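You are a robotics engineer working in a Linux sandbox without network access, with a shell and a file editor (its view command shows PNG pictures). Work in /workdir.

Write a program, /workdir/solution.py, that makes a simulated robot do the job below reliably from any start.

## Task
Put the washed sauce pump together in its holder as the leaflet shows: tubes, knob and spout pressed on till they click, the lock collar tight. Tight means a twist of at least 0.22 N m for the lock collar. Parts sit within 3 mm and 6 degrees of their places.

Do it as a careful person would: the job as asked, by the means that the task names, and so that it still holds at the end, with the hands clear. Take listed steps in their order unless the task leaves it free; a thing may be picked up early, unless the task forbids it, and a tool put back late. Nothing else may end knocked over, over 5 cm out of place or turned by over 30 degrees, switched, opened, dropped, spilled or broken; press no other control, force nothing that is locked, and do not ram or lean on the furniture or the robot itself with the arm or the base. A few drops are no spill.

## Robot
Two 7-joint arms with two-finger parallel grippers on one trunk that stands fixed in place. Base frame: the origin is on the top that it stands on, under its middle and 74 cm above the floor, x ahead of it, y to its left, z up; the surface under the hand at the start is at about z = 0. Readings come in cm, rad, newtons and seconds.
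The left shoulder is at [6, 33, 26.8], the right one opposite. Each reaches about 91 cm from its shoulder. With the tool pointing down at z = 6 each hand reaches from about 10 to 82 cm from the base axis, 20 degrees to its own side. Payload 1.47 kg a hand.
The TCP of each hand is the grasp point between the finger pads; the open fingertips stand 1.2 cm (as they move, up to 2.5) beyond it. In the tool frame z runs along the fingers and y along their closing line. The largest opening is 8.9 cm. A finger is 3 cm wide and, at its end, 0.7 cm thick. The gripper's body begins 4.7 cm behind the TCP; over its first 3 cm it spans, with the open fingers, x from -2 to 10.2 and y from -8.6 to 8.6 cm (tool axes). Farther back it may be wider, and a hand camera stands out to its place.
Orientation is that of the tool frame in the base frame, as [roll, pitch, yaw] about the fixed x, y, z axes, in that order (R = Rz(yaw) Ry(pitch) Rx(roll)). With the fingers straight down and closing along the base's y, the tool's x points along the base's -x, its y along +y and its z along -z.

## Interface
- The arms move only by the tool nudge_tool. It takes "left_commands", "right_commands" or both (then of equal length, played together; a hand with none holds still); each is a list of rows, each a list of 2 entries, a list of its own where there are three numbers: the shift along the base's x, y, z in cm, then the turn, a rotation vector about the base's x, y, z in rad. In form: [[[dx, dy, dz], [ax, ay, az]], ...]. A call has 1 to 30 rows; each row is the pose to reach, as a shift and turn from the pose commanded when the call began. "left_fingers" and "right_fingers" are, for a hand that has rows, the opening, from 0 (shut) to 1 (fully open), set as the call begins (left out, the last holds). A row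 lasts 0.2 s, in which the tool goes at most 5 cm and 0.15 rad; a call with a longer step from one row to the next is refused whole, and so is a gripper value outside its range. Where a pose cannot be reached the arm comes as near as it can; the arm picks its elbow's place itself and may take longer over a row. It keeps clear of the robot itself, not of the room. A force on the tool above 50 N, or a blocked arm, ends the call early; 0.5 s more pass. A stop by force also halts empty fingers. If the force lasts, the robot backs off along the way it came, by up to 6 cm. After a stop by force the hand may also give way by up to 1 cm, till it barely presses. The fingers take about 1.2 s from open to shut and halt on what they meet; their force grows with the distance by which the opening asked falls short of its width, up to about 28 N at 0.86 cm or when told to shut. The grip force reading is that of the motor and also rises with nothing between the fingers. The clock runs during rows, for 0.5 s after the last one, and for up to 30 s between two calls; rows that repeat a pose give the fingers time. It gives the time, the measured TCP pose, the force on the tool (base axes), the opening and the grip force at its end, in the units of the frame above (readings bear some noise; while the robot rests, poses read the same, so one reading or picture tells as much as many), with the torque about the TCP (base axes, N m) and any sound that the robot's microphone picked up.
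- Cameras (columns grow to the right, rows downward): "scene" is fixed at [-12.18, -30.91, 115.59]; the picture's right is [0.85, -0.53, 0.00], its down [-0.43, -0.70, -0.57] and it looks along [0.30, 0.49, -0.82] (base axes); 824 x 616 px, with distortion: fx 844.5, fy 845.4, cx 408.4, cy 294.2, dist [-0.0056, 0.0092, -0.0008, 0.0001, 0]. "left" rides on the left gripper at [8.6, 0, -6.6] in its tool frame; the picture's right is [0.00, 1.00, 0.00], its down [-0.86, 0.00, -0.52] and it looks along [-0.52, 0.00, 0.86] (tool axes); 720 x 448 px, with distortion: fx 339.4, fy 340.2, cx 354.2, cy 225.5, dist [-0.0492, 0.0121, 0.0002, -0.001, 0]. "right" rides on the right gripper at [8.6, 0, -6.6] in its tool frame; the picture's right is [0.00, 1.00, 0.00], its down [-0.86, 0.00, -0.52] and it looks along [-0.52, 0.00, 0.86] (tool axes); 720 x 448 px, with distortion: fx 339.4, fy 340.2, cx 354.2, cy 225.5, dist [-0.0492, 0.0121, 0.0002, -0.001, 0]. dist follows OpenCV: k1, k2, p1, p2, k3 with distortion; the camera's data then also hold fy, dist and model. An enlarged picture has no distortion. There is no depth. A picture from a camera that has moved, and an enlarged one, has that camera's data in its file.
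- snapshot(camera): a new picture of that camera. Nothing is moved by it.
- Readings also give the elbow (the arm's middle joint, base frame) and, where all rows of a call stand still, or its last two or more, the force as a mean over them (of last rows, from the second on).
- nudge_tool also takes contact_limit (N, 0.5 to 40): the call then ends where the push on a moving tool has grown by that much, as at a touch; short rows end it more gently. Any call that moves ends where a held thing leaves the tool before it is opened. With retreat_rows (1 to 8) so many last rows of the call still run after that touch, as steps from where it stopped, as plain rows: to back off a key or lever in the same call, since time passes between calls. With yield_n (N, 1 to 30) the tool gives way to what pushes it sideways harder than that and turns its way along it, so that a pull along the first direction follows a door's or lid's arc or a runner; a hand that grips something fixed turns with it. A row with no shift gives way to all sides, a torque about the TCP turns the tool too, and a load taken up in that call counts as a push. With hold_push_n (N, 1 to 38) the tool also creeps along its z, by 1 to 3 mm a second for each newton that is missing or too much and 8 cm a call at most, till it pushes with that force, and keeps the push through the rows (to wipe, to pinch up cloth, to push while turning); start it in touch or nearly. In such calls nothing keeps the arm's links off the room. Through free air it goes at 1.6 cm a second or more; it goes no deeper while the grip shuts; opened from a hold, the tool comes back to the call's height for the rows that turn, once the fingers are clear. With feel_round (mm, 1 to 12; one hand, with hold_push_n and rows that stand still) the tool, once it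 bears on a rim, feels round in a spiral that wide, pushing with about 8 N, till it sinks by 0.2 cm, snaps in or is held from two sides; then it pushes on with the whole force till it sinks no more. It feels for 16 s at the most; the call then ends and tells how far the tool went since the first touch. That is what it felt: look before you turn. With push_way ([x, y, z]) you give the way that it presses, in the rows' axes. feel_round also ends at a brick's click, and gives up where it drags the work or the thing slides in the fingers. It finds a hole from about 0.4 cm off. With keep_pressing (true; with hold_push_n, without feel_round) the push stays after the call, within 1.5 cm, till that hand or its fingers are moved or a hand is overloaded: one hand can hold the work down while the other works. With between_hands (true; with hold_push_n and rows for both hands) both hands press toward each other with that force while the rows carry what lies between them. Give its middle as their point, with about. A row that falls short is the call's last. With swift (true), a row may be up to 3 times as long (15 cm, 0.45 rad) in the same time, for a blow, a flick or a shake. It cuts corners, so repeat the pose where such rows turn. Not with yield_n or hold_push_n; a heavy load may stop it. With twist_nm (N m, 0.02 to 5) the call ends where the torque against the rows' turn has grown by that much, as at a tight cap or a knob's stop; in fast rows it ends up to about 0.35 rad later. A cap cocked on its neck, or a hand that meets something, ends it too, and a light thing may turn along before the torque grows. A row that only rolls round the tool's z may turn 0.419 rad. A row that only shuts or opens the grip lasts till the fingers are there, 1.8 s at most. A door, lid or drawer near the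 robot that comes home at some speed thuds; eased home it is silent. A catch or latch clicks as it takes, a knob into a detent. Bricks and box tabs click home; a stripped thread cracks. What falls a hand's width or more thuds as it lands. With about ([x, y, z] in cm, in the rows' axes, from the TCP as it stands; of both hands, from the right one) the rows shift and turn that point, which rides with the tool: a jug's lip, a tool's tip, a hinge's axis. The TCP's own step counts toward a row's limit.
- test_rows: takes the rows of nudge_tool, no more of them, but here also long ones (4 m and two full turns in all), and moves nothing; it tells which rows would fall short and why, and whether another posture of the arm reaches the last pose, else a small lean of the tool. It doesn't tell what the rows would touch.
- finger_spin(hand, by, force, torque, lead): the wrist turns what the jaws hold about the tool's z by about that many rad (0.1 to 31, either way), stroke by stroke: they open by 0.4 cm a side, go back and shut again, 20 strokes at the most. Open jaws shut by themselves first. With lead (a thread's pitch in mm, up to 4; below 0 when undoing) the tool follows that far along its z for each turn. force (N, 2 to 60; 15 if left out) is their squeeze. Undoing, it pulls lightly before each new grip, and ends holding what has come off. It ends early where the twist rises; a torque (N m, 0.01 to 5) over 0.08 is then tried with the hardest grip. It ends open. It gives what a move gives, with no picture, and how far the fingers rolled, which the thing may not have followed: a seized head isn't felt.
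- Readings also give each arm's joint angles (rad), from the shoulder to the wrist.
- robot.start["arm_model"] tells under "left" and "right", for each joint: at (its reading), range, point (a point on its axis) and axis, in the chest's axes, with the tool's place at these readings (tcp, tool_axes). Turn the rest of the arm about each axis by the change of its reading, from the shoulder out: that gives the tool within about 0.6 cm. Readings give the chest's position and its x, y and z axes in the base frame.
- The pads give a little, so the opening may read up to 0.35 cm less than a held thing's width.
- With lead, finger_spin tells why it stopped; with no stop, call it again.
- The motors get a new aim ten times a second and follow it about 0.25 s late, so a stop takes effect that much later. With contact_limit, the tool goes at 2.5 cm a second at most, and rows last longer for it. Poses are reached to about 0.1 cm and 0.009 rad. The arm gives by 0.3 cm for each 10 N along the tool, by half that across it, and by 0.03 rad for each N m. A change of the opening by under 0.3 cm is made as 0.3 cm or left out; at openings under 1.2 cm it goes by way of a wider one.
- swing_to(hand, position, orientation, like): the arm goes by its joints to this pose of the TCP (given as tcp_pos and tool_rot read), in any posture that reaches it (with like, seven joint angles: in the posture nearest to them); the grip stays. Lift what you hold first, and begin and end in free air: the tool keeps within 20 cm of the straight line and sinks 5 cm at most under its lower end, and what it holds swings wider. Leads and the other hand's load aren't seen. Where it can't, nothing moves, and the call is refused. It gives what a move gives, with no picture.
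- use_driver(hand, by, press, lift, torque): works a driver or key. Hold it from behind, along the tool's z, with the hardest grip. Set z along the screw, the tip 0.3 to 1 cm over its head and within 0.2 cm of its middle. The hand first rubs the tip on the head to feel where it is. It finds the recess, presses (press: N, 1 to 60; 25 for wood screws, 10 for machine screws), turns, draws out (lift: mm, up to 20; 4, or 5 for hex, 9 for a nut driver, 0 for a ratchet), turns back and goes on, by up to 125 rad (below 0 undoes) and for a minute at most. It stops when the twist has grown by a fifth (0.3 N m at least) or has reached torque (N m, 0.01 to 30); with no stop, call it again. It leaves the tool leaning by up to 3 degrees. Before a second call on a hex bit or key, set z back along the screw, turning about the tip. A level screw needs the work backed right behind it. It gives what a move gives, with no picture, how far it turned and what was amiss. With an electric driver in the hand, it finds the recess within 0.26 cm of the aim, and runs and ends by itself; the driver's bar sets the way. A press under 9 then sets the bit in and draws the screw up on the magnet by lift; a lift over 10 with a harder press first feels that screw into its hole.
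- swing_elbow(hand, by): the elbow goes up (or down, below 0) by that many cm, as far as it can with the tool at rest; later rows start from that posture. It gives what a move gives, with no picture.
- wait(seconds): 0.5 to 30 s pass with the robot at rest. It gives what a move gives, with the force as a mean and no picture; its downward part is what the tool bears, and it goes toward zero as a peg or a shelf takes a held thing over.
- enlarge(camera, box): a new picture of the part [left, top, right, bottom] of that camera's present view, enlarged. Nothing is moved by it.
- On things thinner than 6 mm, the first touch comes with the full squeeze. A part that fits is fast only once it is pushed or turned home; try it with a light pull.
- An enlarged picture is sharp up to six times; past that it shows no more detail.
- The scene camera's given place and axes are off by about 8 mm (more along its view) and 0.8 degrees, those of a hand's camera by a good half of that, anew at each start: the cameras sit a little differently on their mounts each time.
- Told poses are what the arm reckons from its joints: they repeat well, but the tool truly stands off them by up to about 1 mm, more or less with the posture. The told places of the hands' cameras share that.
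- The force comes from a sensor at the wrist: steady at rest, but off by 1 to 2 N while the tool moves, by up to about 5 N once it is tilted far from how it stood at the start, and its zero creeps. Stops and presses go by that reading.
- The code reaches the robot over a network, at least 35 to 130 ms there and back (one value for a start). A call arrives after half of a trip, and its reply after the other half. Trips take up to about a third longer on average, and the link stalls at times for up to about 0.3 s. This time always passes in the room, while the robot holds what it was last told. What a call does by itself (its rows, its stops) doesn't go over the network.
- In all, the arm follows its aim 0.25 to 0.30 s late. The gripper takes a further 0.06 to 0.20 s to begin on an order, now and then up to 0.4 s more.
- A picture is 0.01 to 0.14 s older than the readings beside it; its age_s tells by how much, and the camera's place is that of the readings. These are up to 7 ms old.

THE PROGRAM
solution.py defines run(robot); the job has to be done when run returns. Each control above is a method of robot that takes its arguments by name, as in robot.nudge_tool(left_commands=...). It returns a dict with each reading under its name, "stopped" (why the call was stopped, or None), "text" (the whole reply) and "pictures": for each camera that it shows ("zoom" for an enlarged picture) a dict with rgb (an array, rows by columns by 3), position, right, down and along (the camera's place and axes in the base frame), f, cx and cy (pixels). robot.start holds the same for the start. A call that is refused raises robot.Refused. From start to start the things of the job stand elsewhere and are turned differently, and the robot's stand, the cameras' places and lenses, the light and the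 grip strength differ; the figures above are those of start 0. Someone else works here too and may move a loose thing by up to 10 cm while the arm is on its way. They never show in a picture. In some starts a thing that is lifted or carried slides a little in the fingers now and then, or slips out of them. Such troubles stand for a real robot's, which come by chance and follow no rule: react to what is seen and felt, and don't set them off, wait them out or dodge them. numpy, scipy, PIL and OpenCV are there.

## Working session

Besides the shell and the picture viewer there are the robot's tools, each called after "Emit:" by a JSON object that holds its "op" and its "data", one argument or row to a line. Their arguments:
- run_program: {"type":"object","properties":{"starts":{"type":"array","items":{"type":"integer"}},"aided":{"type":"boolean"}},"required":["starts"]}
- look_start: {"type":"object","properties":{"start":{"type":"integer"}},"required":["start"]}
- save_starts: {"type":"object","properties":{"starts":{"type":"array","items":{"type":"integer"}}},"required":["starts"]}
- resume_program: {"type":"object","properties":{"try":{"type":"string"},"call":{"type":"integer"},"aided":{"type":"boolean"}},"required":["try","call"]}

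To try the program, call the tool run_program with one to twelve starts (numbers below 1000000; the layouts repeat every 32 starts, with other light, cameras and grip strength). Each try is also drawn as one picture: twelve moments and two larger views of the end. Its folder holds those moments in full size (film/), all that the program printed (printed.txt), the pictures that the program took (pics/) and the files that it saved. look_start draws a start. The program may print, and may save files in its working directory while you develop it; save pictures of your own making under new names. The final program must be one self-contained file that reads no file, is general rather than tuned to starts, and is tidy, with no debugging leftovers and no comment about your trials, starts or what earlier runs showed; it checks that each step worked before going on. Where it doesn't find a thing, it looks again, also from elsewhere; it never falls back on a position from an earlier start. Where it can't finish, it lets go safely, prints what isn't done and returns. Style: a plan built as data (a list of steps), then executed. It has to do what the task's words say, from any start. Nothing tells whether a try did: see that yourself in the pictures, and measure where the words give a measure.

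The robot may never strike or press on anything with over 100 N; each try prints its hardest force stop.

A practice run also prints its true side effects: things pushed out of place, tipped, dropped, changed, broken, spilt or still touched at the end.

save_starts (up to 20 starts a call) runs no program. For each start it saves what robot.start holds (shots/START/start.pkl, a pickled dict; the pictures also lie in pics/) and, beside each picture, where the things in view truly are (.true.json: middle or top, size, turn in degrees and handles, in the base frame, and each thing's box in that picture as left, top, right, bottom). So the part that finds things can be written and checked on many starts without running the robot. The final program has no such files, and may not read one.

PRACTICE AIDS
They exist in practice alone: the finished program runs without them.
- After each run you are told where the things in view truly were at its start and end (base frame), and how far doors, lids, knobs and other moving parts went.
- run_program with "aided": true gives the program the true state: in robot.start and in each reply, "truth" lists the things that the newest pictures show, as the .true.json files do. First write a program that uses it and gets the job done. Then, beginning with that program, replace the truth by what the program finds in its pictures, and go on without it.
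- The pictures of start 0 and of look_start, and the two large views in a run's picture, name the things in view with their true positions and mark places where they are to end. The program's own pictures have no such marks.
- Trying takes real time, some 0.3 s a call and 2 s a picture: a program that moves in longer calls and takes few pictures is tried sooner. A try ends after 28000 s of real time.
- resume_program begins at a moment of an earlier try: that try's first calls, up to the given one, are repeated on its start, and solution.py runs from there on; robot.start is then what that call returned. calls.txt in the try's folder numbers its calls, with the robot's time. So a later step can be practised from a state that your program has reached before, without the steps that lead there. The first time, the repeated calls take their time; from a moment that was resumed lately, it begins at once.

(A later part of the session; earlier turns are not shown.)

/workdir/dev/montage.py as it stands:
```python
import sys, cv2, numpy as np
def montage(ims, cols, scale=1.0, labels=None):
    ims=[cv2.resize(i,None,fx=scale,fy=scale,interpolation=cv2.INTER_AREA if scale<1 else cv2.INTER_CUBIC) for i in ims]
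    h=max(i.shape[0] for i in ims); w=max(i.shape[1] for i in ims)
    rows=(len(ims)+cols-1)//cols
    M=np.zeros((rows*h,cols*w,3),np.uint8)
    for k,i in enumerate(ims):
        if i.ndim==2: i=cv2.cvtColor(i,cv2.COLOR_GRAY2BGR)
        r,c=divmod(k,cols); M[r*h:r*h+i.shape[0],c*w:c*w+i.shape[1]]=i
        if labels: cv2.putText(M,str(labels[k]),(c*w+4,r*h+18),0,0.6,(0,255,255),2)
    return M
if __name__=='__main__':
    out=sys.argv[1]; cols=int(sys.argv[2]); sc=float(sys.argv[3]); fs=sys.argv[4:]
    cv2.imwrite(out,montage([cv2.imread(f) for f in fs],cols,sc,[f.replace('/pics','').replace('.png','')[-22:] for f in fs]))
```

View /workdir/dev/m0.png

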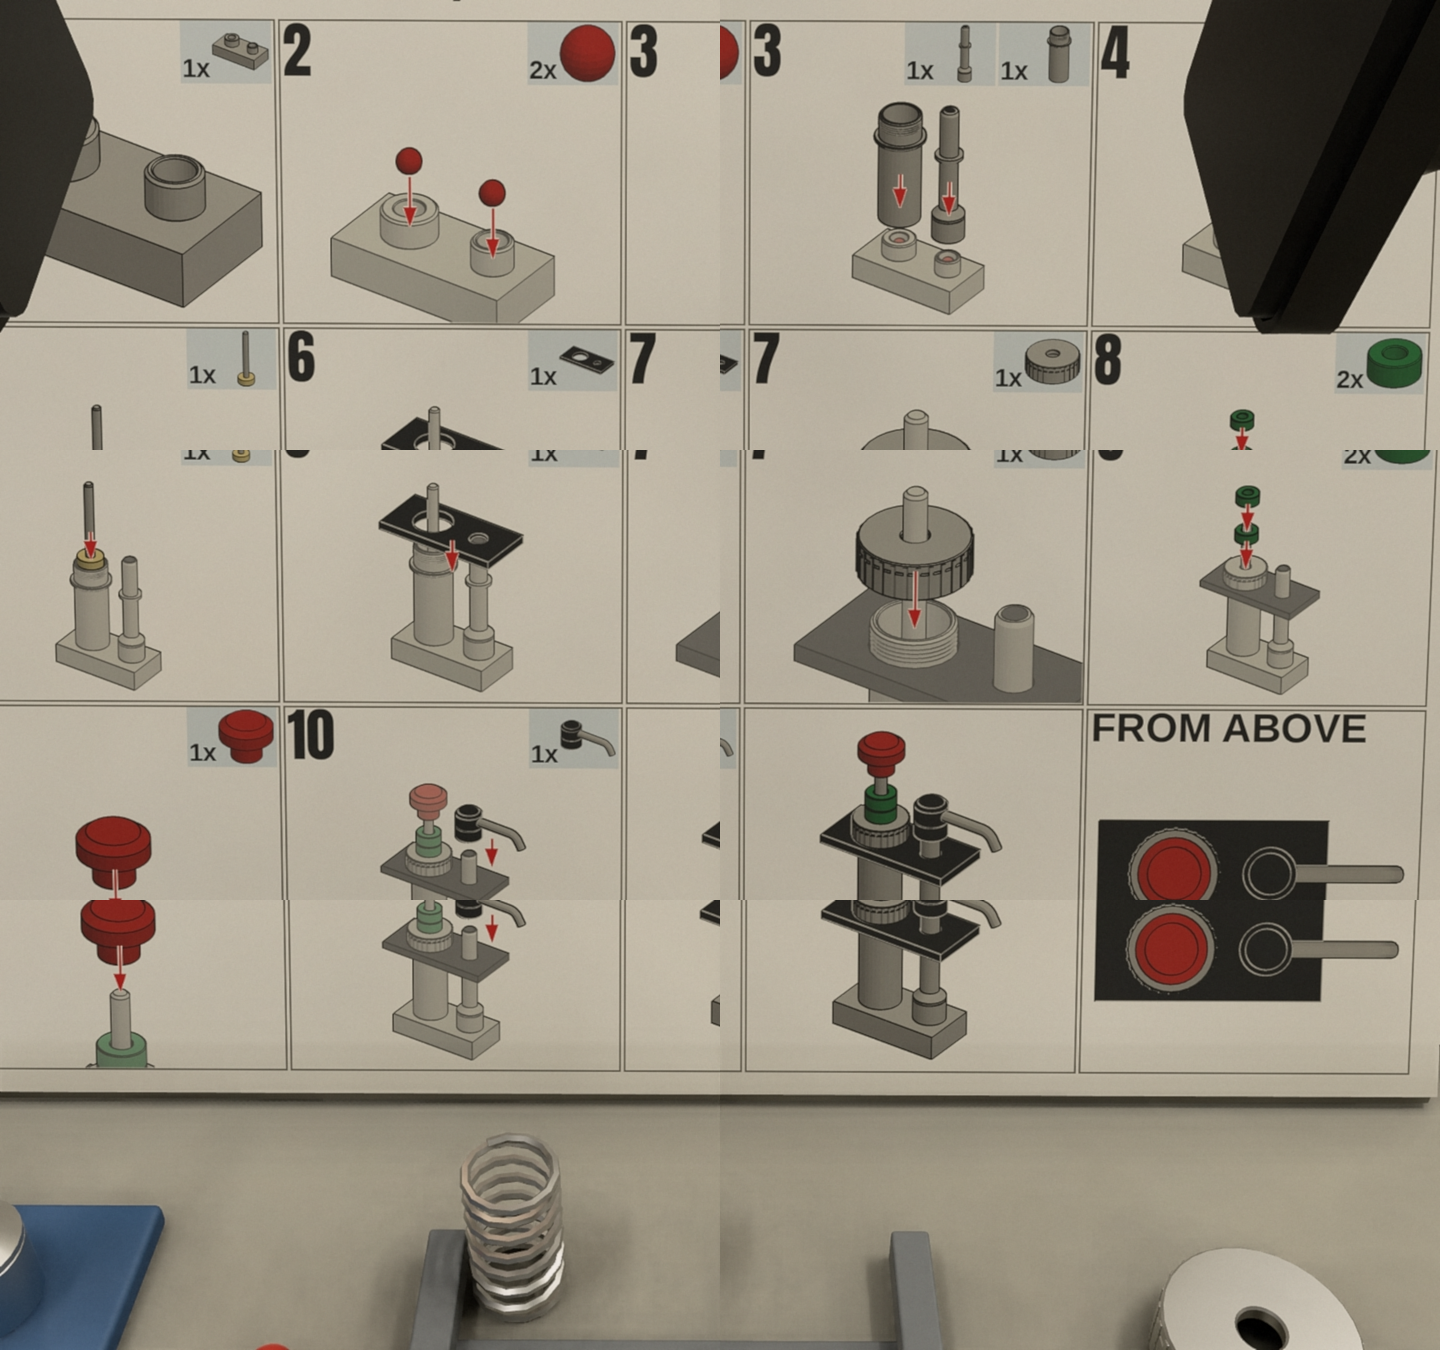

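```bash
cd /workdir; python3 dev/montage.py dev/m0.png 3 0.8 shots/{10,11,12,13,14,15,16,17,18}/pics/000_scene.png;  python3 dev/montage.py dev/m1.png 3 0.8 shots/{19,20,21,22,23,24,25,26,27}/pics/000_scene.png; python3 dev/montage.py dev/m2.png 2 1 shots/{28,29,30,31}/pics/000_scene.png
```

```text
(no output)
```

View /workdir/dev/m0.png

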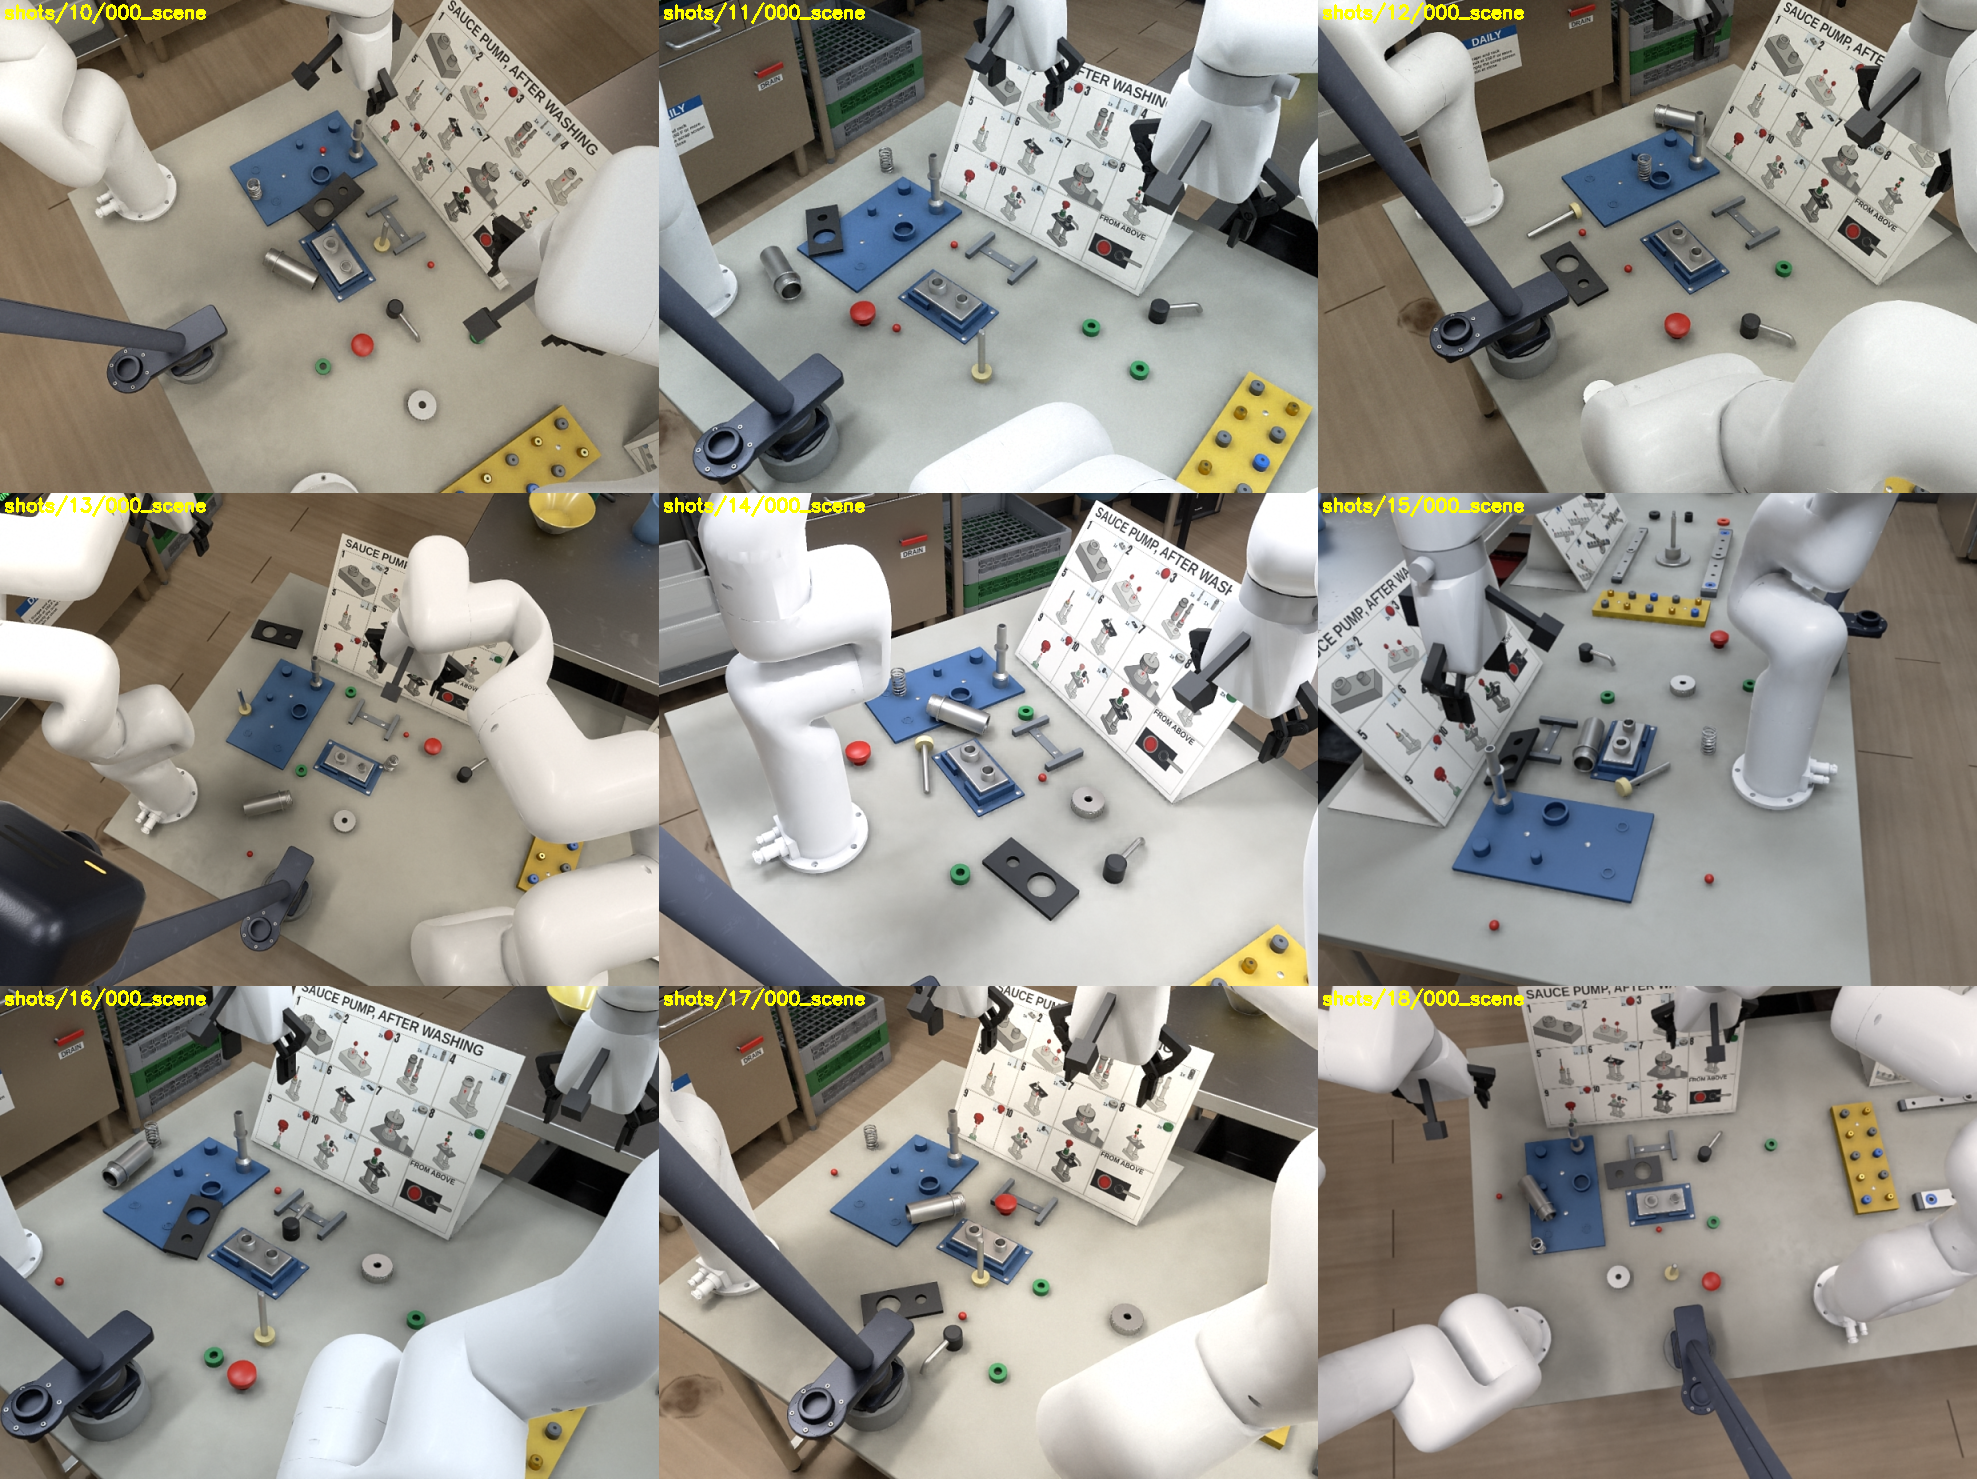

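View /workdir/dev/m1.png

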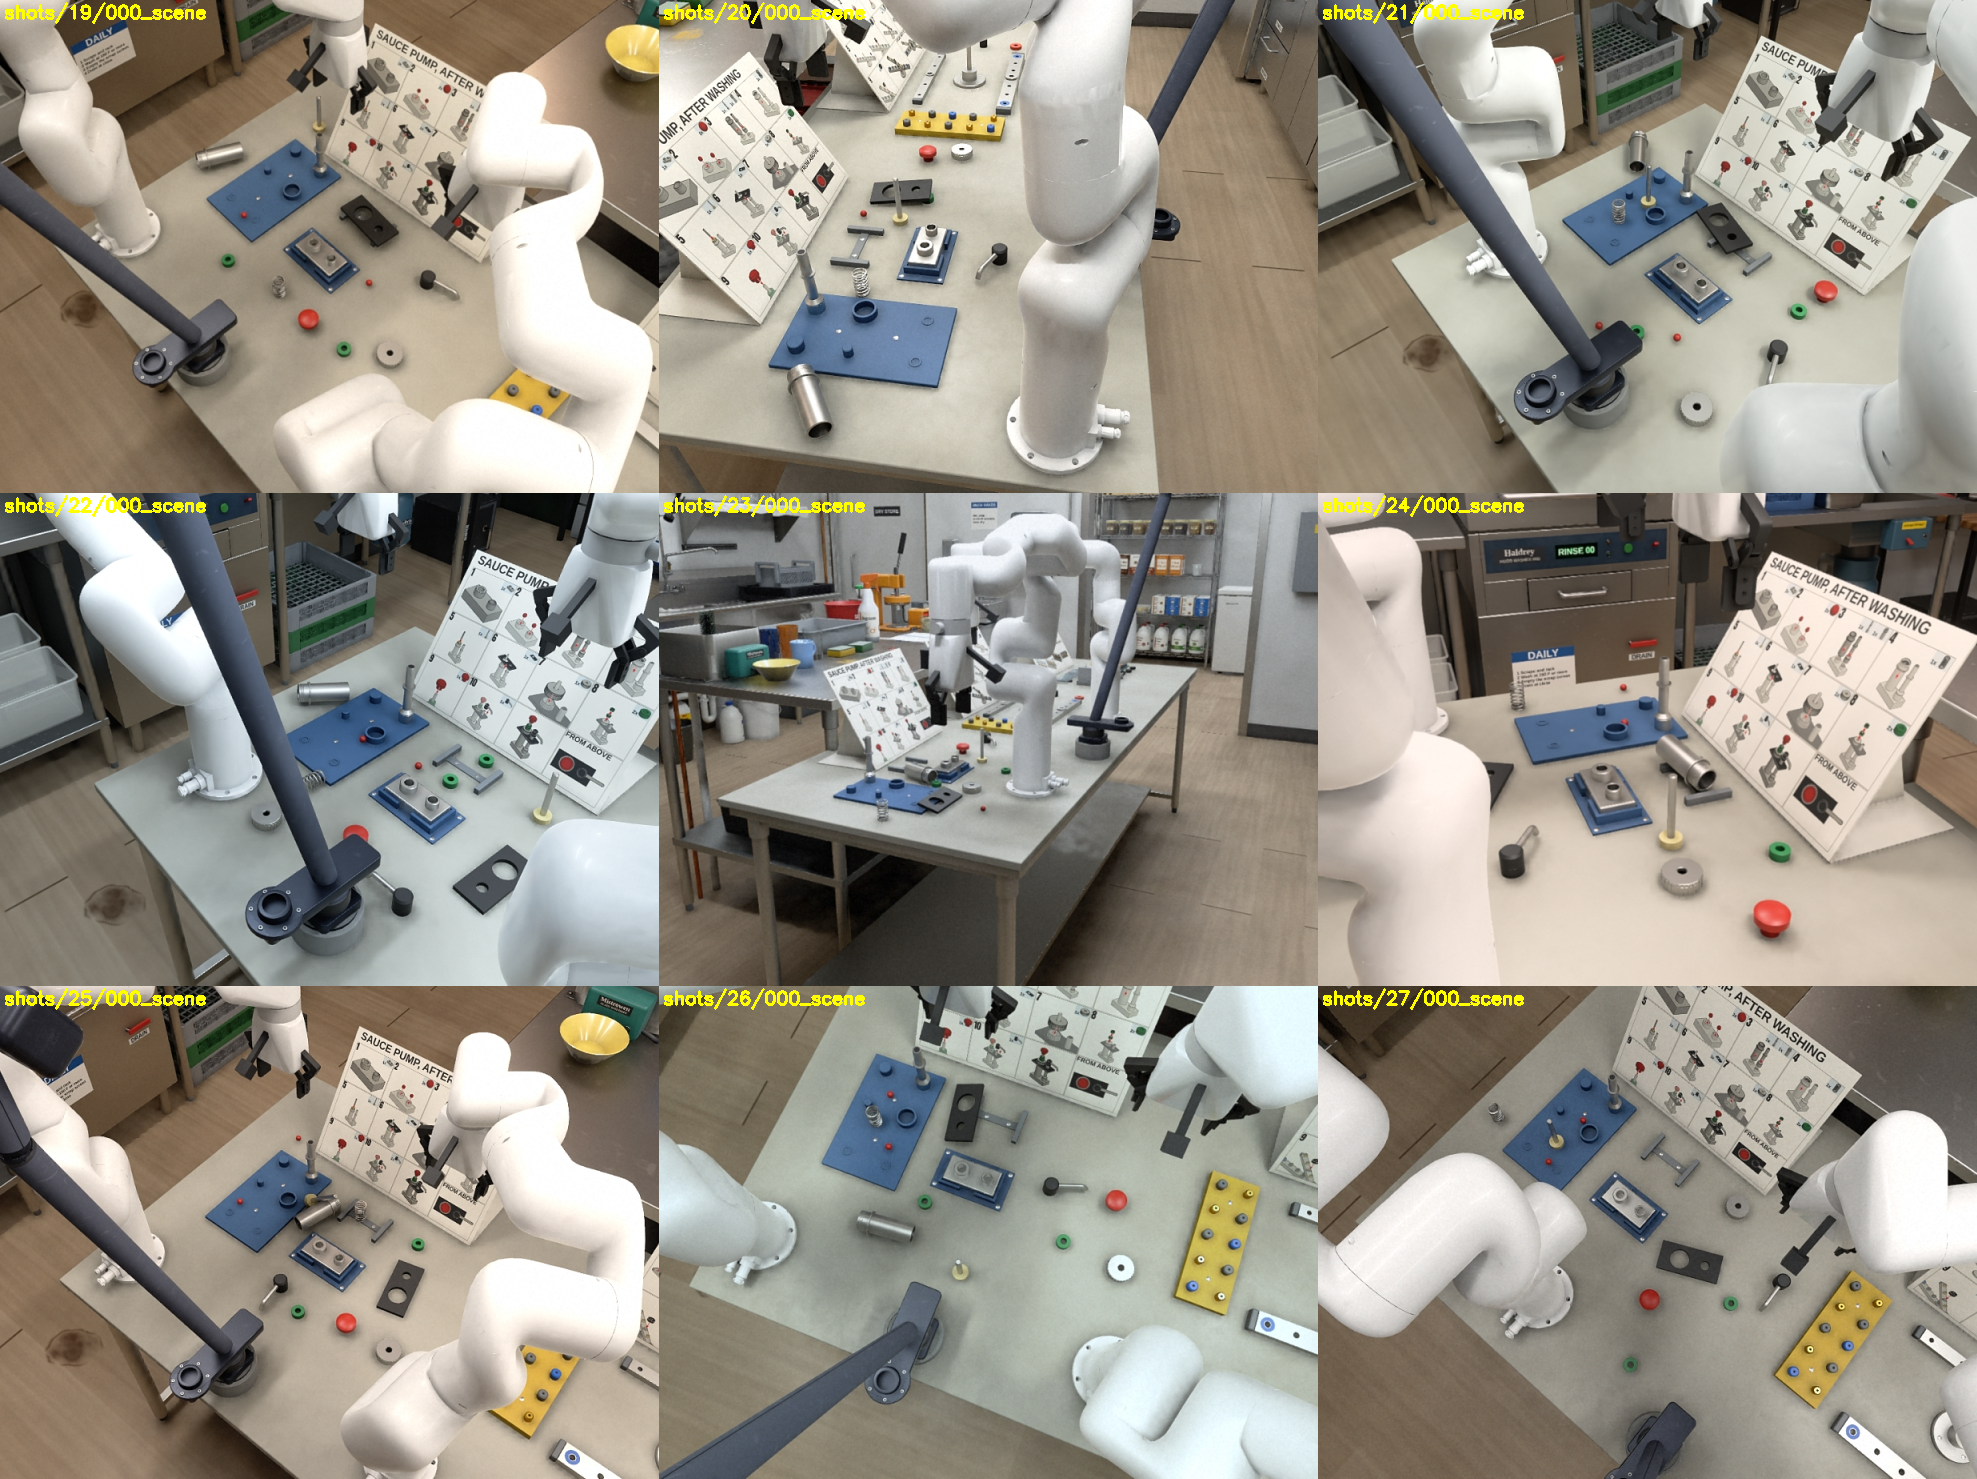

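```bash
cd /workdir; python3 - <<'EOF'
import json
seen=set()
for s in [1,5,12,2,25,31,14]:
    for t in json.load(open(f'shots/{s}/pics/000_scene.true.json'))['things']:
        if t['tilt'] or 'leaflet' in t['name']: print(s,t)
EOF
pip list 2>/dev/null | head -40; which gcc g++ cc
```

```text
1 {'name': 'pump barrel', 'centre': [27.0, 62.1, 2.8], 'size': [4.4, 4.4, 9.9], 'yaw': 116.0, 'tilt': 85, 'foot_top_z': [0.2, 5.4], 'box': [232, 200, 297, 229]}
5 {'name': 'return spring', 'centre': [36.7, 10.1, 1.2], 'size': [2.5, 2.5, 4.5], 'yaw': -177.0, 'tilt': 90, 'foot_top_z': [-0.3, 2.8], 'box': [372, 275, 389, 285]}
5 {'name': 'pump barrel', 'centre': [16.1, 22.9, 2.1], 'size': [4.4, 4.4, 9.9], 'yaw': -153.0, 'tilt': 87, 'foot_top_z': [-1.3, 5.4], 'box': [302, 333, 345, 365]}
5 {'name': 'sauce pump leaflet', 'centre': [61.4, 1.5, 13.3], 'size': [42.0, 19.3, 26.5], 'yaw': -90.0, 'tilt': 0, 'foot_top_z': [0.0, 26.5], 'box': [332, 127, 496, 239]}
12 {'name': 'plunger', 'centre': [15.7, 19.2, 1.0], 'size': [2.9, 2.9, 10.0], 'yaw': -95.0, 'tilt': 96, 'foot_top_z': [-1.5, 3.5], 'box': [261, 253, 331, 298]}
12 {'name': 'pump barrel', 'centre': [49.4, 29.4, 2.1], 'size': [4.4, 4.4, 9.9], 'yaw': -51.0, 'tilt': 87, 'foot_top_z': [-0.4, 4.5], 'box': [418, 130, 486, 164]}
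12 {'name': 'sauce pump leaflet', 'centre': [60.1, 0.7, 13.3], 'size': [42.0, 19.3, 26.5], 'yaw': -88.0, 'tilt': 0, 'foot_top_z': [0.0, 26.5], 'box': [485, -6, 793, 358]}
2 {'name': 'pump cover', 'centre': [41.9, 8.1, 1.4], 'size': [12.0, 5.6, 0.8], 'yaw': 90.0, 'tilt': 18, 'foot_top_z': [0.0, 2.7], 'box': [317, 181, 403, 231]}
2 {'name': 'pump barrel', 'centre': [20.4, 31.8, 2.8], 'size': [4.4, 4.4, 9.9], 'yaw': 92.0, 'tilt': 85, 'foot_top_z': [0.2, 5.4], 'box': [208, 356, 287, 396]}
2 {'name': 'sauce pump leaflet', 'centre': [56.4, 6.5, 13.3], 'size': [42.0, 19.3, 26.5], 'yaw': -90.0, 'tilt': 0, 'foot_top_z': [0.0, 26.5], 'box': [152, -29, 481, 224]}
25 {'name': 'plunger', 'centre': [39.6, 10.4, 4.3], 'size': [2.9, 2.9, 10.0], 'yaw': 60.0, 'tilt': 47, 'foot_top_z': [-0.4, 9.1], 'box': [381, 260, 422, 277]}
25 {'name': 'pump barrel', 'centre': [37.5, 10.0, 2.0], 'size': [4.4, 4.4, 9.9], 'yaw': 74.0, 'tilt': 87, 'foot_top_z': [-1.1, 5.2], 'box': [367, 266, 427, 306]}
25 {'name': 'sauce pump leaflet', 'centre': [61.2, 1.4, 13.3], 'size': [42.0, 19.3, 26.5], 'yaw': -91.0, 'tilt': 0, 'foot_top_z': [0.0, 26.5], 'box': [394, 50, 629, 325]}
31 {'name': 'plunger', 'centre': [40.3, 7.2, 2.4], 'size': [2.9, 2.9, 10.0], 'yaw': -157.0, 'tilt': 78, 'foot_top_z': [-0.6, 5.4], 'box': [382, 274, 434, 318]}
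31 {'name': 'pump barrel', 'centre': [29.4, 23.1, 2.9], 'size': [4.4, 4.4, 9.9], 'yaw': -114.0, 'tilt': 87, 'foot_top_z': [0.4, 5.3], 'box': [260, 214, 301, 283]}
31 {'name': 'sauce pump leaflet', 'centre': [61.4, 1.5, 13.3], 'size': [42.0, 19.3, 26.5], 'yaw': -90.0, 'tilt': 0, 'foot_top_z': [0.0, 26.5], 'box': [444, 20, 818, 438]}
14 {'name': 'plunger', 'centre': [24.0, 36.6, 1.0], 'size': [2.9, 2.9, 10.0], 'yaw': -24.0, 'tilt': 96, 'foot_top_z': [-1.2, 3.2], 'box': [319, 303, 343, 377]}
14 {'name': 'pump barrel', 'centre': [33.3, 42.7, 2.6], 'size': [4.4, 4.4, 9.9], 'yaw': -55.0, 'tilt': 81, 'foot_top_z': [-0.4, 5.5], 'box': [333, 250, 414, 303]}which: no gcc in (/usr/local/sbin:/usr/local/bin:/usr/sbin:/usr/bin:/sbin:/bin)
which: no g++ in (/usr/local/sbin:/usr/local/bin:/usr/sbin:/usr/bin:/sbin:/bin)
which: no cc in (/usr/local/sbin:/usr/local/bin:/usr/sbin:/usr/bin:/sbin:/bin)
```

```bash
cd /workdir; cat > solution.py <<'EOF'
import numpy as np, cv2, os, time
from scipy.spatial.transform import Rotation as Rot
def run(robot):
    s=robot.start
    print(os.getcwd(), os.listdir('.'), os.path.exists('/workdir/dev'), os.cpu_count())
    t=time.process_time(); a=np.random.rand(1000,1000); a@a; print(time.process_time()-t)
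    p0=np.array(s['left_tcp_pos']); 
    for tgt in [(20,33,3),(17,33,3),(15,33,3),(6,20,3),(6,48,3),(17.7,41.8,3),(10,10,3),(3.4,10.8,3),(7,11.6,3)]:
        for yaw in (0,1.57,-1.57,3.1):
            r=robot.test_rows(left_commands=[[[0,0,0],[0,0,yaw]],[[tgt[0]-p0[0],tgt[1]-p0[1],-10],[0,0,yaw]],[list(np.array(tgt)-p0),[0,0,yaw]]])
            print(tgt,yaw,r['text'].replace('\n',' | '))
    print(r)
    r=robot.wait(seconds=0.5); print(r['text'])
    r=robot.swing_to(hand='left',position=[35,45,25],orientation=[3.1416,0,1.0]); print(r['text'])
    r=robot.swing_to(hand='left',position=[35,45,25],orientation=[3.1416,0,-1.0]); print(r['text'])
    for f in (1,0.75,0.5,0.25,0.1,0):
        r=robot.nudge_tool(left_commands=[[[0,0,0],[0,0,0]]],left_fingers=f); print(f,r['t'],r['left_grip_width'],r['left_grip_force'])
        robot.snapshot(camera='left')
EOF
```

```text
(no output)
```

Emit:
{"op": "run_program", "data": {
  "starts": [0]
}}

```text
start 0: the program ran to its end; ended at 16 s after 51 calls; force stops 0; side effects: none; picture: runs/005_start0/film.png
truly, at the start (base frame, cm): valve ball middle [22.4, 33.7, 0.7], turned 94.0 degrees; valve ball middle [42.6, 39.8, 0.7], turned 24.0 degrees; return spring middle [45.6, 34.1, 2.3], turned 35.0 degrees; plunger middle [33.8, 58.1, 5.8], turned 161.0 degrees; pump cover middle [28.1, 3.6, 0.4], turned -93.0 degrees; portion ring middle [9.1, 11.2, 0.6], turned 72.0 degrees; portion ring middle [22.5, 17.2, 0.6], turned -104.0 degrees; outlet tube middle [44.5, 47.5, 6.8], turned -90.0 degrees; lock collar middle [43.2, 18.9, 0.9], turned -96.0 degrees; red knob middle [28.8, 15.5, 1.5], turned -171.0 degrees; swivel spout middle [45.6, 3.6, 1.6], turned 8.0 degrees; brass rinse nozzle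 middle [40.0, -11.5, 1.8], turned -90.0 degrees; grey wash jet middle [35.0, -11.5, 1.8], turned -90.0 degrees; grey wash jet middle [45.0, -11.5, 1.8], turned -90.0 degrees; brass rinse nozzle middle [30.0, -11.5, 1.8], turned -90.0 degrees; valve foot middle [30.0, 31.5, 2.3], turned -90.0 degrees
truly, at the end (base frame, cm): valve ball middle [22.4, 33.7, 0.7], turned 94.0 degrees; valve ball middle [42.6, 39.8, 0.7], turned 24.0 degrees; return spring middle [45.6, 34.1, 2.3], turned 35.0 degrees; plunger middle [33.8, 58.1, 5.8], turned 161.0 degrees; pump cover middle [28.1, 3.6, 0.4], turned -93.0 degrees; portion ring middle [9.1, 11.2, 0.6], turned 72.0 degrees; portion ring middle [22.5, 17.2, 0.6], turned -104.0 degrees; pump barrel middle [18.1, 58.8, 2.1], turned 114.0 degrees; outlet tube middle [44.5, 47.5, 6.8], turned -90.0 degrees; lock collar middle [43.2, 18.9, 0.9], turned -96.0 degrees; red knob middle [28.8, 15.5, 1.5], turned -171.0 degrees; swivel spout middle [45.6, 3.6, 1.6], turned 8.0 degrees; valve foot middle [30.0, 31.5, 2.3], turned -90.0 degrees; sauce pump leaflet middle [61.4, 31.5, 13.3], turned -90.0 degrees; brass rinse nozzle middle [40.0, -11.5, 1.8], turned -90.0 degrees; grey wash jet middle [35.0, -11.5, 1.8], turned -90.0 degrees
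 short by 0.0 cm and 1.431 rad; another posture of the arm reaches the last pose)", 'left hand would fall short': "row 1, 2, 3 (row 1: the arm would meet the robot's body; short by 0.0 cm and 1.431 rad; another posture of the arm reaches the last pose)", 'pictures': {}}
t: 3.2
left_tcp_pos: [38.97, 50.23, 29.98]
left_tool_rot: [3.141, 0.0, -3.141]
left_force: [0.0, 0.0, 0.0]
left_mean force: [-0.01, 0.04, 0.05]
left_wrist_torque: [0.0, 0.0, 0.0]
left_grip_width: 8.88
left_grip_force: 0.1
left_joint angles: [-1.045, -0.414, 0.469, 2.19, 0.188, 1.328, 2.484]
left_elbow: [4.28, 25.3, 55.49]
right_tcp_pos: [38.84, 5.12, 31.17]
right_tool_rot: [3.142, 0.0, 3.14]
right_force: [-0.1, 0.1, 0.1]
right_mean force: [-0.02, 0.01, 0.03]
right_wrist_torque: [-0.01, -0.01, 0.0]
right_grip_width: 8.88
right_grip_force: 0.0
right_joint angles: [0.784, 0.082, 0.08, 1.703, -0.007, 1.358, -2.276]
right_elbow: [11.1, -27.3, 55.6]
chest position: [-0.01, 0.01, 26.79]
chest axes: [[1.0, 0.0, 0.0], [0.0, 1.0, 0.0], [0.0, 0.0, 1.0]]
t: 5.7
left_tcp_pos: [35.0, 44.97, 25.0]
left_tool_rot: [-3.14, 0.002, 0.998]
left_force: [0.1, 0.3, -0.1]
left_wrist_torque: [-0.05, 0.02, 0.0]
left_grip_width: 8.88
left_grip_force: 0.1
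left_joint angles: [0.412, -0.719, -0.642, 2.464, -0.421, 1.314, 1.011]
left_elbow: [-7.51, 42.3, 51.62]
right_tcp_pos: [38.84, 5.11, 31.16]
right_tool_rot: [3.142, 0.0, 3.14]
right_force: [0.0, -0.1, 0.2]
right_wrist_torque: [0.02, 0.0, 0.0]
right_grip_width: 8.88
right_grip_force: 0.0
right_joint angles: [0.784, 0.082, 0.08, 1.703, -0.007, 1.358, -2.276]
right_elbow: [11.1, -27.3, 55.6]
chest position: [-0.01, 0.01, 26.79]
chest axes: [[1.0, 0.0, 0.0], [0.0, 1.0, 0.0], [0.0, 0.0, 1.0]]
t: 8.3
left_tcp_pos: [35.04, 45.02, 24.97]
left_tool_rot: [-3.14, -0.002, -1.005]
left_force: [-0.2, 0.1, -0.1]
left_wrist_torque: [-0.02, -0.03, 0.0]
left_grip_width: 8.88
left_grip_force: 0.1
left_joint angles: [0.799, -0.988, -0.86, 2.429, -0.688, 1.508, -0.724]
left_elbow: [-6.91, 51.99, 45.83]
right_tcp_pos: [38.84, 5.11, 31.16]
right_tool_rot: [3.142, 0.0, 3.14]
right_force: [-0.1, -0.1, 0.1]
right_wrist_torque: [0.01, -0.02, 0.0]
right_grip_width: 8.88
right_grip_force: 0.0
right_joint angles: [0.784, 0.082, 0.08, 1.703, -0.007, 1.358, -2.276]
right_elbow: [11.1, -27.3, 55.6]
chest position: [-0.01, 0.01, 26.79]
chest axes: [[1.0, 0.0, 0.0], [0.0, 1.0, 0.0], [0.0, 0.0, 1.0]]
1 9.1 8.88 0.1
0.75 10.4 6.68 0.1
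0.5 11.8 4.47 0.0
0.25 13.1 2.21 0.0
0.1 14.3 0.8 0.1
0 15.6 0.0 22.9
```

```bash
cd /workdir; head -40 runs/005_start0/printed.txt | cut -c1-330; python3 dev/montage.py dev/m0.png 3 0.8 runs/005_start0/pics/0[4-9]*left.png; ls $(python3 -c "import numpy,os;print(os.path.dirname(os.path.dirname(numpy.__file__)))") | head -50; python3 --version
```

```text
/workdir/runs/005_start0 ['.link', 'solution.py', 'printed.txt', 'pics'] True 2
0.040981812000000006
(20, 33, 3) 0 left hand would fall short: row 2, 3 (row 2: the arm would meet the robot's body; short by 4.3 cm and 0.0 rad; no clear posture reaches the last pose from here; it does with the tool turned by [-0.367, 0.367, 0.0] rad about the base axes)
(20, 33, 3) 1.57 left hand would fall short: row 2, 3 (row 2: the arm would meet the robot's body; short by 9.6 cm and 0.0 rad; no clear posture reaches the last pose from here; it does with the tool turned by [0.0, 0.524, 0.0] rad about the base axes)
(20, 33, 3) -1.57 left hand would fall short: row 2, 3 (row 2: the arm would meet the robot's body; short by 2.1 cm and 0.0 rad; no clear posture reaches the last pose from here; it does with the tool turned by [0.0, 0.524, 0.0] rad about the base axes)
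(20, 33, 3) 3.1 left hand would fall short: row 1, 2, 3 (row 1: the arm would meet the robot's body; short by 0.0 cm and 1.431 rad; another posture of the arm reaches the last pose)
(17, 33, 3) 0 left hand would fall short: row 2, 3 (row 2: the arm would meet the robot's body; short by 6.0 cm and 0.0 rad; no clear posture reaches the last pose from here)
(17, 33, 3) 1.57 left hand would fall short: row 2, 3 (row 2: the arm would meet the robot's body; short by 12.0 cm and 0.0 rad; no clear posture reaches the last pose from here)
(17, 33, 3) -1.57 left hand would fall short: row 2, 3 (row 2: the arm would meet the robot's body; short by 4.8 cm and 0.0 rad; no clear posture reaches the last pose from here)
(17, 33, 3) 3.1 left hand would fall short: row 1, 2, 3 (row 1: the arm would meet the robot's body; short by 0.0 cm and 1.431 rad; no clear posture reaches the last pose from here; it does with the tool turned by [0.017, 0.262, 0.0] rad about the base axes)
(15, 33, 3) 0 left hand would fall short: row 2, 3 (row 2: the arm would meet the robot's body; short by 7.5 cm and 0.0 rad; no clear posture reaches the last pose from here)
(15, 33, 3) 1.57 left hand would fall short: row 2, 3 (row 2: the arm would meet the robot's body; short by 13.8 cm and 0.0 rad; no clear posture reaches the last pose from here)
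(15, 33, 3) -1.57 left hand would fall short: row 2, 3 (row 2: the arm would meet the robot's body; short by 6.7 cm and 0.0 rad; no clear posture reaches the last pose from here)
(15, 33, 3) 3.1 left hand would fall short: row 1, 2, 3 (row 1: the arm would meet the robot's body; short by 0.0 cm and 1.431 rad; no clear posture reaches the last pose from here; it does with the tool turned by [0.017, 0.524, 0.0] rad about the base axes)
(6, 20, 3) 0 left hand would fall short: row 2, 3 (row 2: the arm would meet the robot's body; short by 21.3 cm and 0.0 rad; no clear posture reaches the last pose from here; it does with the tool turned by [0.367, 0.367, 0.0] rad about the base axes)
(6, 20, 3) 1.57 left hand would fall short: row 2, 3 (row 2: the arm would meet the robot's body; short by 28.2 cm and 0.0 rad; another posture of the arm reaches the last pose)
(6, 20, 3) -1.57 left hand would fall short: row 2, 3 (row 2: the arm would meet the robot's body; short by 20.5 cm and 0.0 rad; no clear posture reaches the last pose from here; it does with the tool turned by [0.367, 0.367, 0.0] rad about the base axes)
(6, 20, 3) 3.1 left hand would fall short: row 1, 2, 3 (row 1: the arm would meet the robot's body; short by 0.0 cm and 1.431 rad; no clear posture reaches the last pose from here; it does with the tool turned by [0.524, -0.017, 0.0] rad about the base axes)
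(6, 48, 3) 0 left hand would fall short: row 2, 3 (row 2: the arm would meet the robot's body; short by 3.1 cm and 0.0 rad; no clear posture reaches the last pose from here; it does with the tool turned by [-0.262, 0.0, 0.0] rad about the base axes)
(6, 48, 3) 1.57 left hand would fall short: row 2, 3 (row 2: the arm would meet the robot's body; short by 13.3 cm and 0.0 rad; no clear posture reaches the last pose from here; it does with the tool turned by [-0.262, 0.0, 0.0] rad about the base axes)
(6, 48, 3) -1.57 left hand would fall short: row 3 (row 3: joint 2, 4 at its end (1 is at the shoulder); short by 5.4 cm and 0.0 rad; another posture of the arm reaches the last pose)
(6, 48, 3) 3.1 left hand would fall short: row 1, 2, 3 (row 1: the arm would meet the robot's body; short by 0.0 cm and 1.431 rad; no clear posture reaches the last pose from here; it does with the tool turned by [-0.192, -0.175, 0.0] rad about the base axes)
(17.7, 41.8, 3) 0 left hand would fall short: row 3 (row 3: joint 4, 7 at its end (1 is at the shoulder); short by 8.6 cm and 0.0 rad; another posture of the arm reaches the last pose)
(17.7, 41.8, 3) 1.57 left hand would fall short: row 2, 3 (row 2: the arm would meet the robot's body; short by 6.4 cm and 0.0 rad; another posture of the arm reaches the last pose)
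(17.7, 41.8, 3) -1.57 left hand would fall short: row 3 (row 3: joint 2, 4 at its end (1 is at the shoulder); short by 6.0 cm and 0.0 rad; another posture of the arm reaches the last pose)
(17.7, 41.8, 3) 3.1 left hand would fall short: row 1, 2, 3 (row 1: the arm would meet the robot's body; short by 0.0 cm and 1.431 rad; another posture of the arm reaches the last pose)
(10, 10, 3) 0 left hand would fall short: row 2, 3 (row 2: the arm would meet the robot's body; short by 20.7 cm and 0.0 rad; another posture of the arm reaches the last pose)
(10, 10, 3) 1.57 left hand would fall short: row 2, 3 (row 2: the arm would meet the other arm; short by 36.5 cm and 0.0 rad; another posture of the arm reaches the last pose)
(10, 10, 3) -1.57 every row is in reach
(10, 10, 3) 3.1 left hand would fall short: row 1, 2, 3 (row 1: the arm would meet the robot's body; short by 0.0 cm and 1.431 rad; another posture of the arm reaches the last pose)
(3.4, 10.8, 3) 0 left hand would fall short: row 2, 3 (row 2: the arm would meet the robot's body; short by 25.8 cm and 0.0 rad; another posture of the arm reaches the last pose)
(3.4, 10.8, 3) 1.57 left hand would fall short: row 2, 3 (row 2: the arm would meet the robot's body; short by 36.5 cm and 0.0 rad; no clear posture reaches the last pose from here; it does with the tool turned by [-0.192, -0.192, 0.0] rad about the base axes)
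(3.4, 10.8, 3) -1.57 left hand would fall short: row 2, 3 (row 2: the arm would meet the robot's body; short by 16.6 cm and 0.0 rad; another posture of the arm reaches the last pose)
(3.4, 10.8, 3) 3.1 left hand would fall short: row 1, 2, 3 (row 1: the arm would meet the robot's body; short by 0.0 cm and 1.431 rad; another posture of the arm reaches the last pose)
(7, 11.6, 3) 0 left hand would fall short: row 2, 3 (row 2: the arm would meet the robot's body; short by 24.3 cm and 0.0 rad; another posture of the arm reaches the last pose)
(7, 11.6, 3) 1.57 left hand would fall short: row 2, 3 (row 2: the arm would meet the other arm; short by 35.7 cm and 0.0 rad; another posture of the arm reaches the last pose)
(7, 11.6, 3) -1.57 left hand would fall short: row 3 (row 3: the arm would meet the robot's body; short by 2.9 cm and 0.0 rad; another posture of the arm reaches the last pose)
(7, 11.6, 3) 3.1 left hand would fall short: row 1, 2, 3 (row 1: the arm would meet the robot's body; short by 0.0 cm and 1.431 rad; another posture of the arm reaches the last pose)
{'stopped': None, 'text': "left hand would fall short: row 1, 2, 3 (row 1: the arm would meet the robot's body; short by 0.0 cm and 1.431 rad; another posture of the arm reaches the last pose)", 'left hand would fall short': "row 1, 2, 3 (row 1: the arm would meet the robot's body; short by 0.0 cm and 1.431 rad; another posture 
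t: 3.2
OpenGL
PIL
__pycache__
absl
absl_py-2.2.2.dist-info
etils
etils-1.12.0.dist-info
fsspec
fsspec-2024.12.0.dist-info
glfw
glfw-2.10.0.dist-info
importlib_resources
importlib_resources-6.4.4.dist-info
mujoco
mujoco-3.10.0.dist-info
mujoco.libs
numpy
numpy-2.3.5.dist-info
numpy.libs
pillow-12.3.0.dist-info
pillow.libs
pyopengl-3.1.10.dist-info
scipy
scipy-1.16.1.dist-info
scipy.libs
typing_extensions-4.15.0.dist-info
typing_extensions.py
zipp
zipp-3.21.0.dist-info
Python 3.13.15
```

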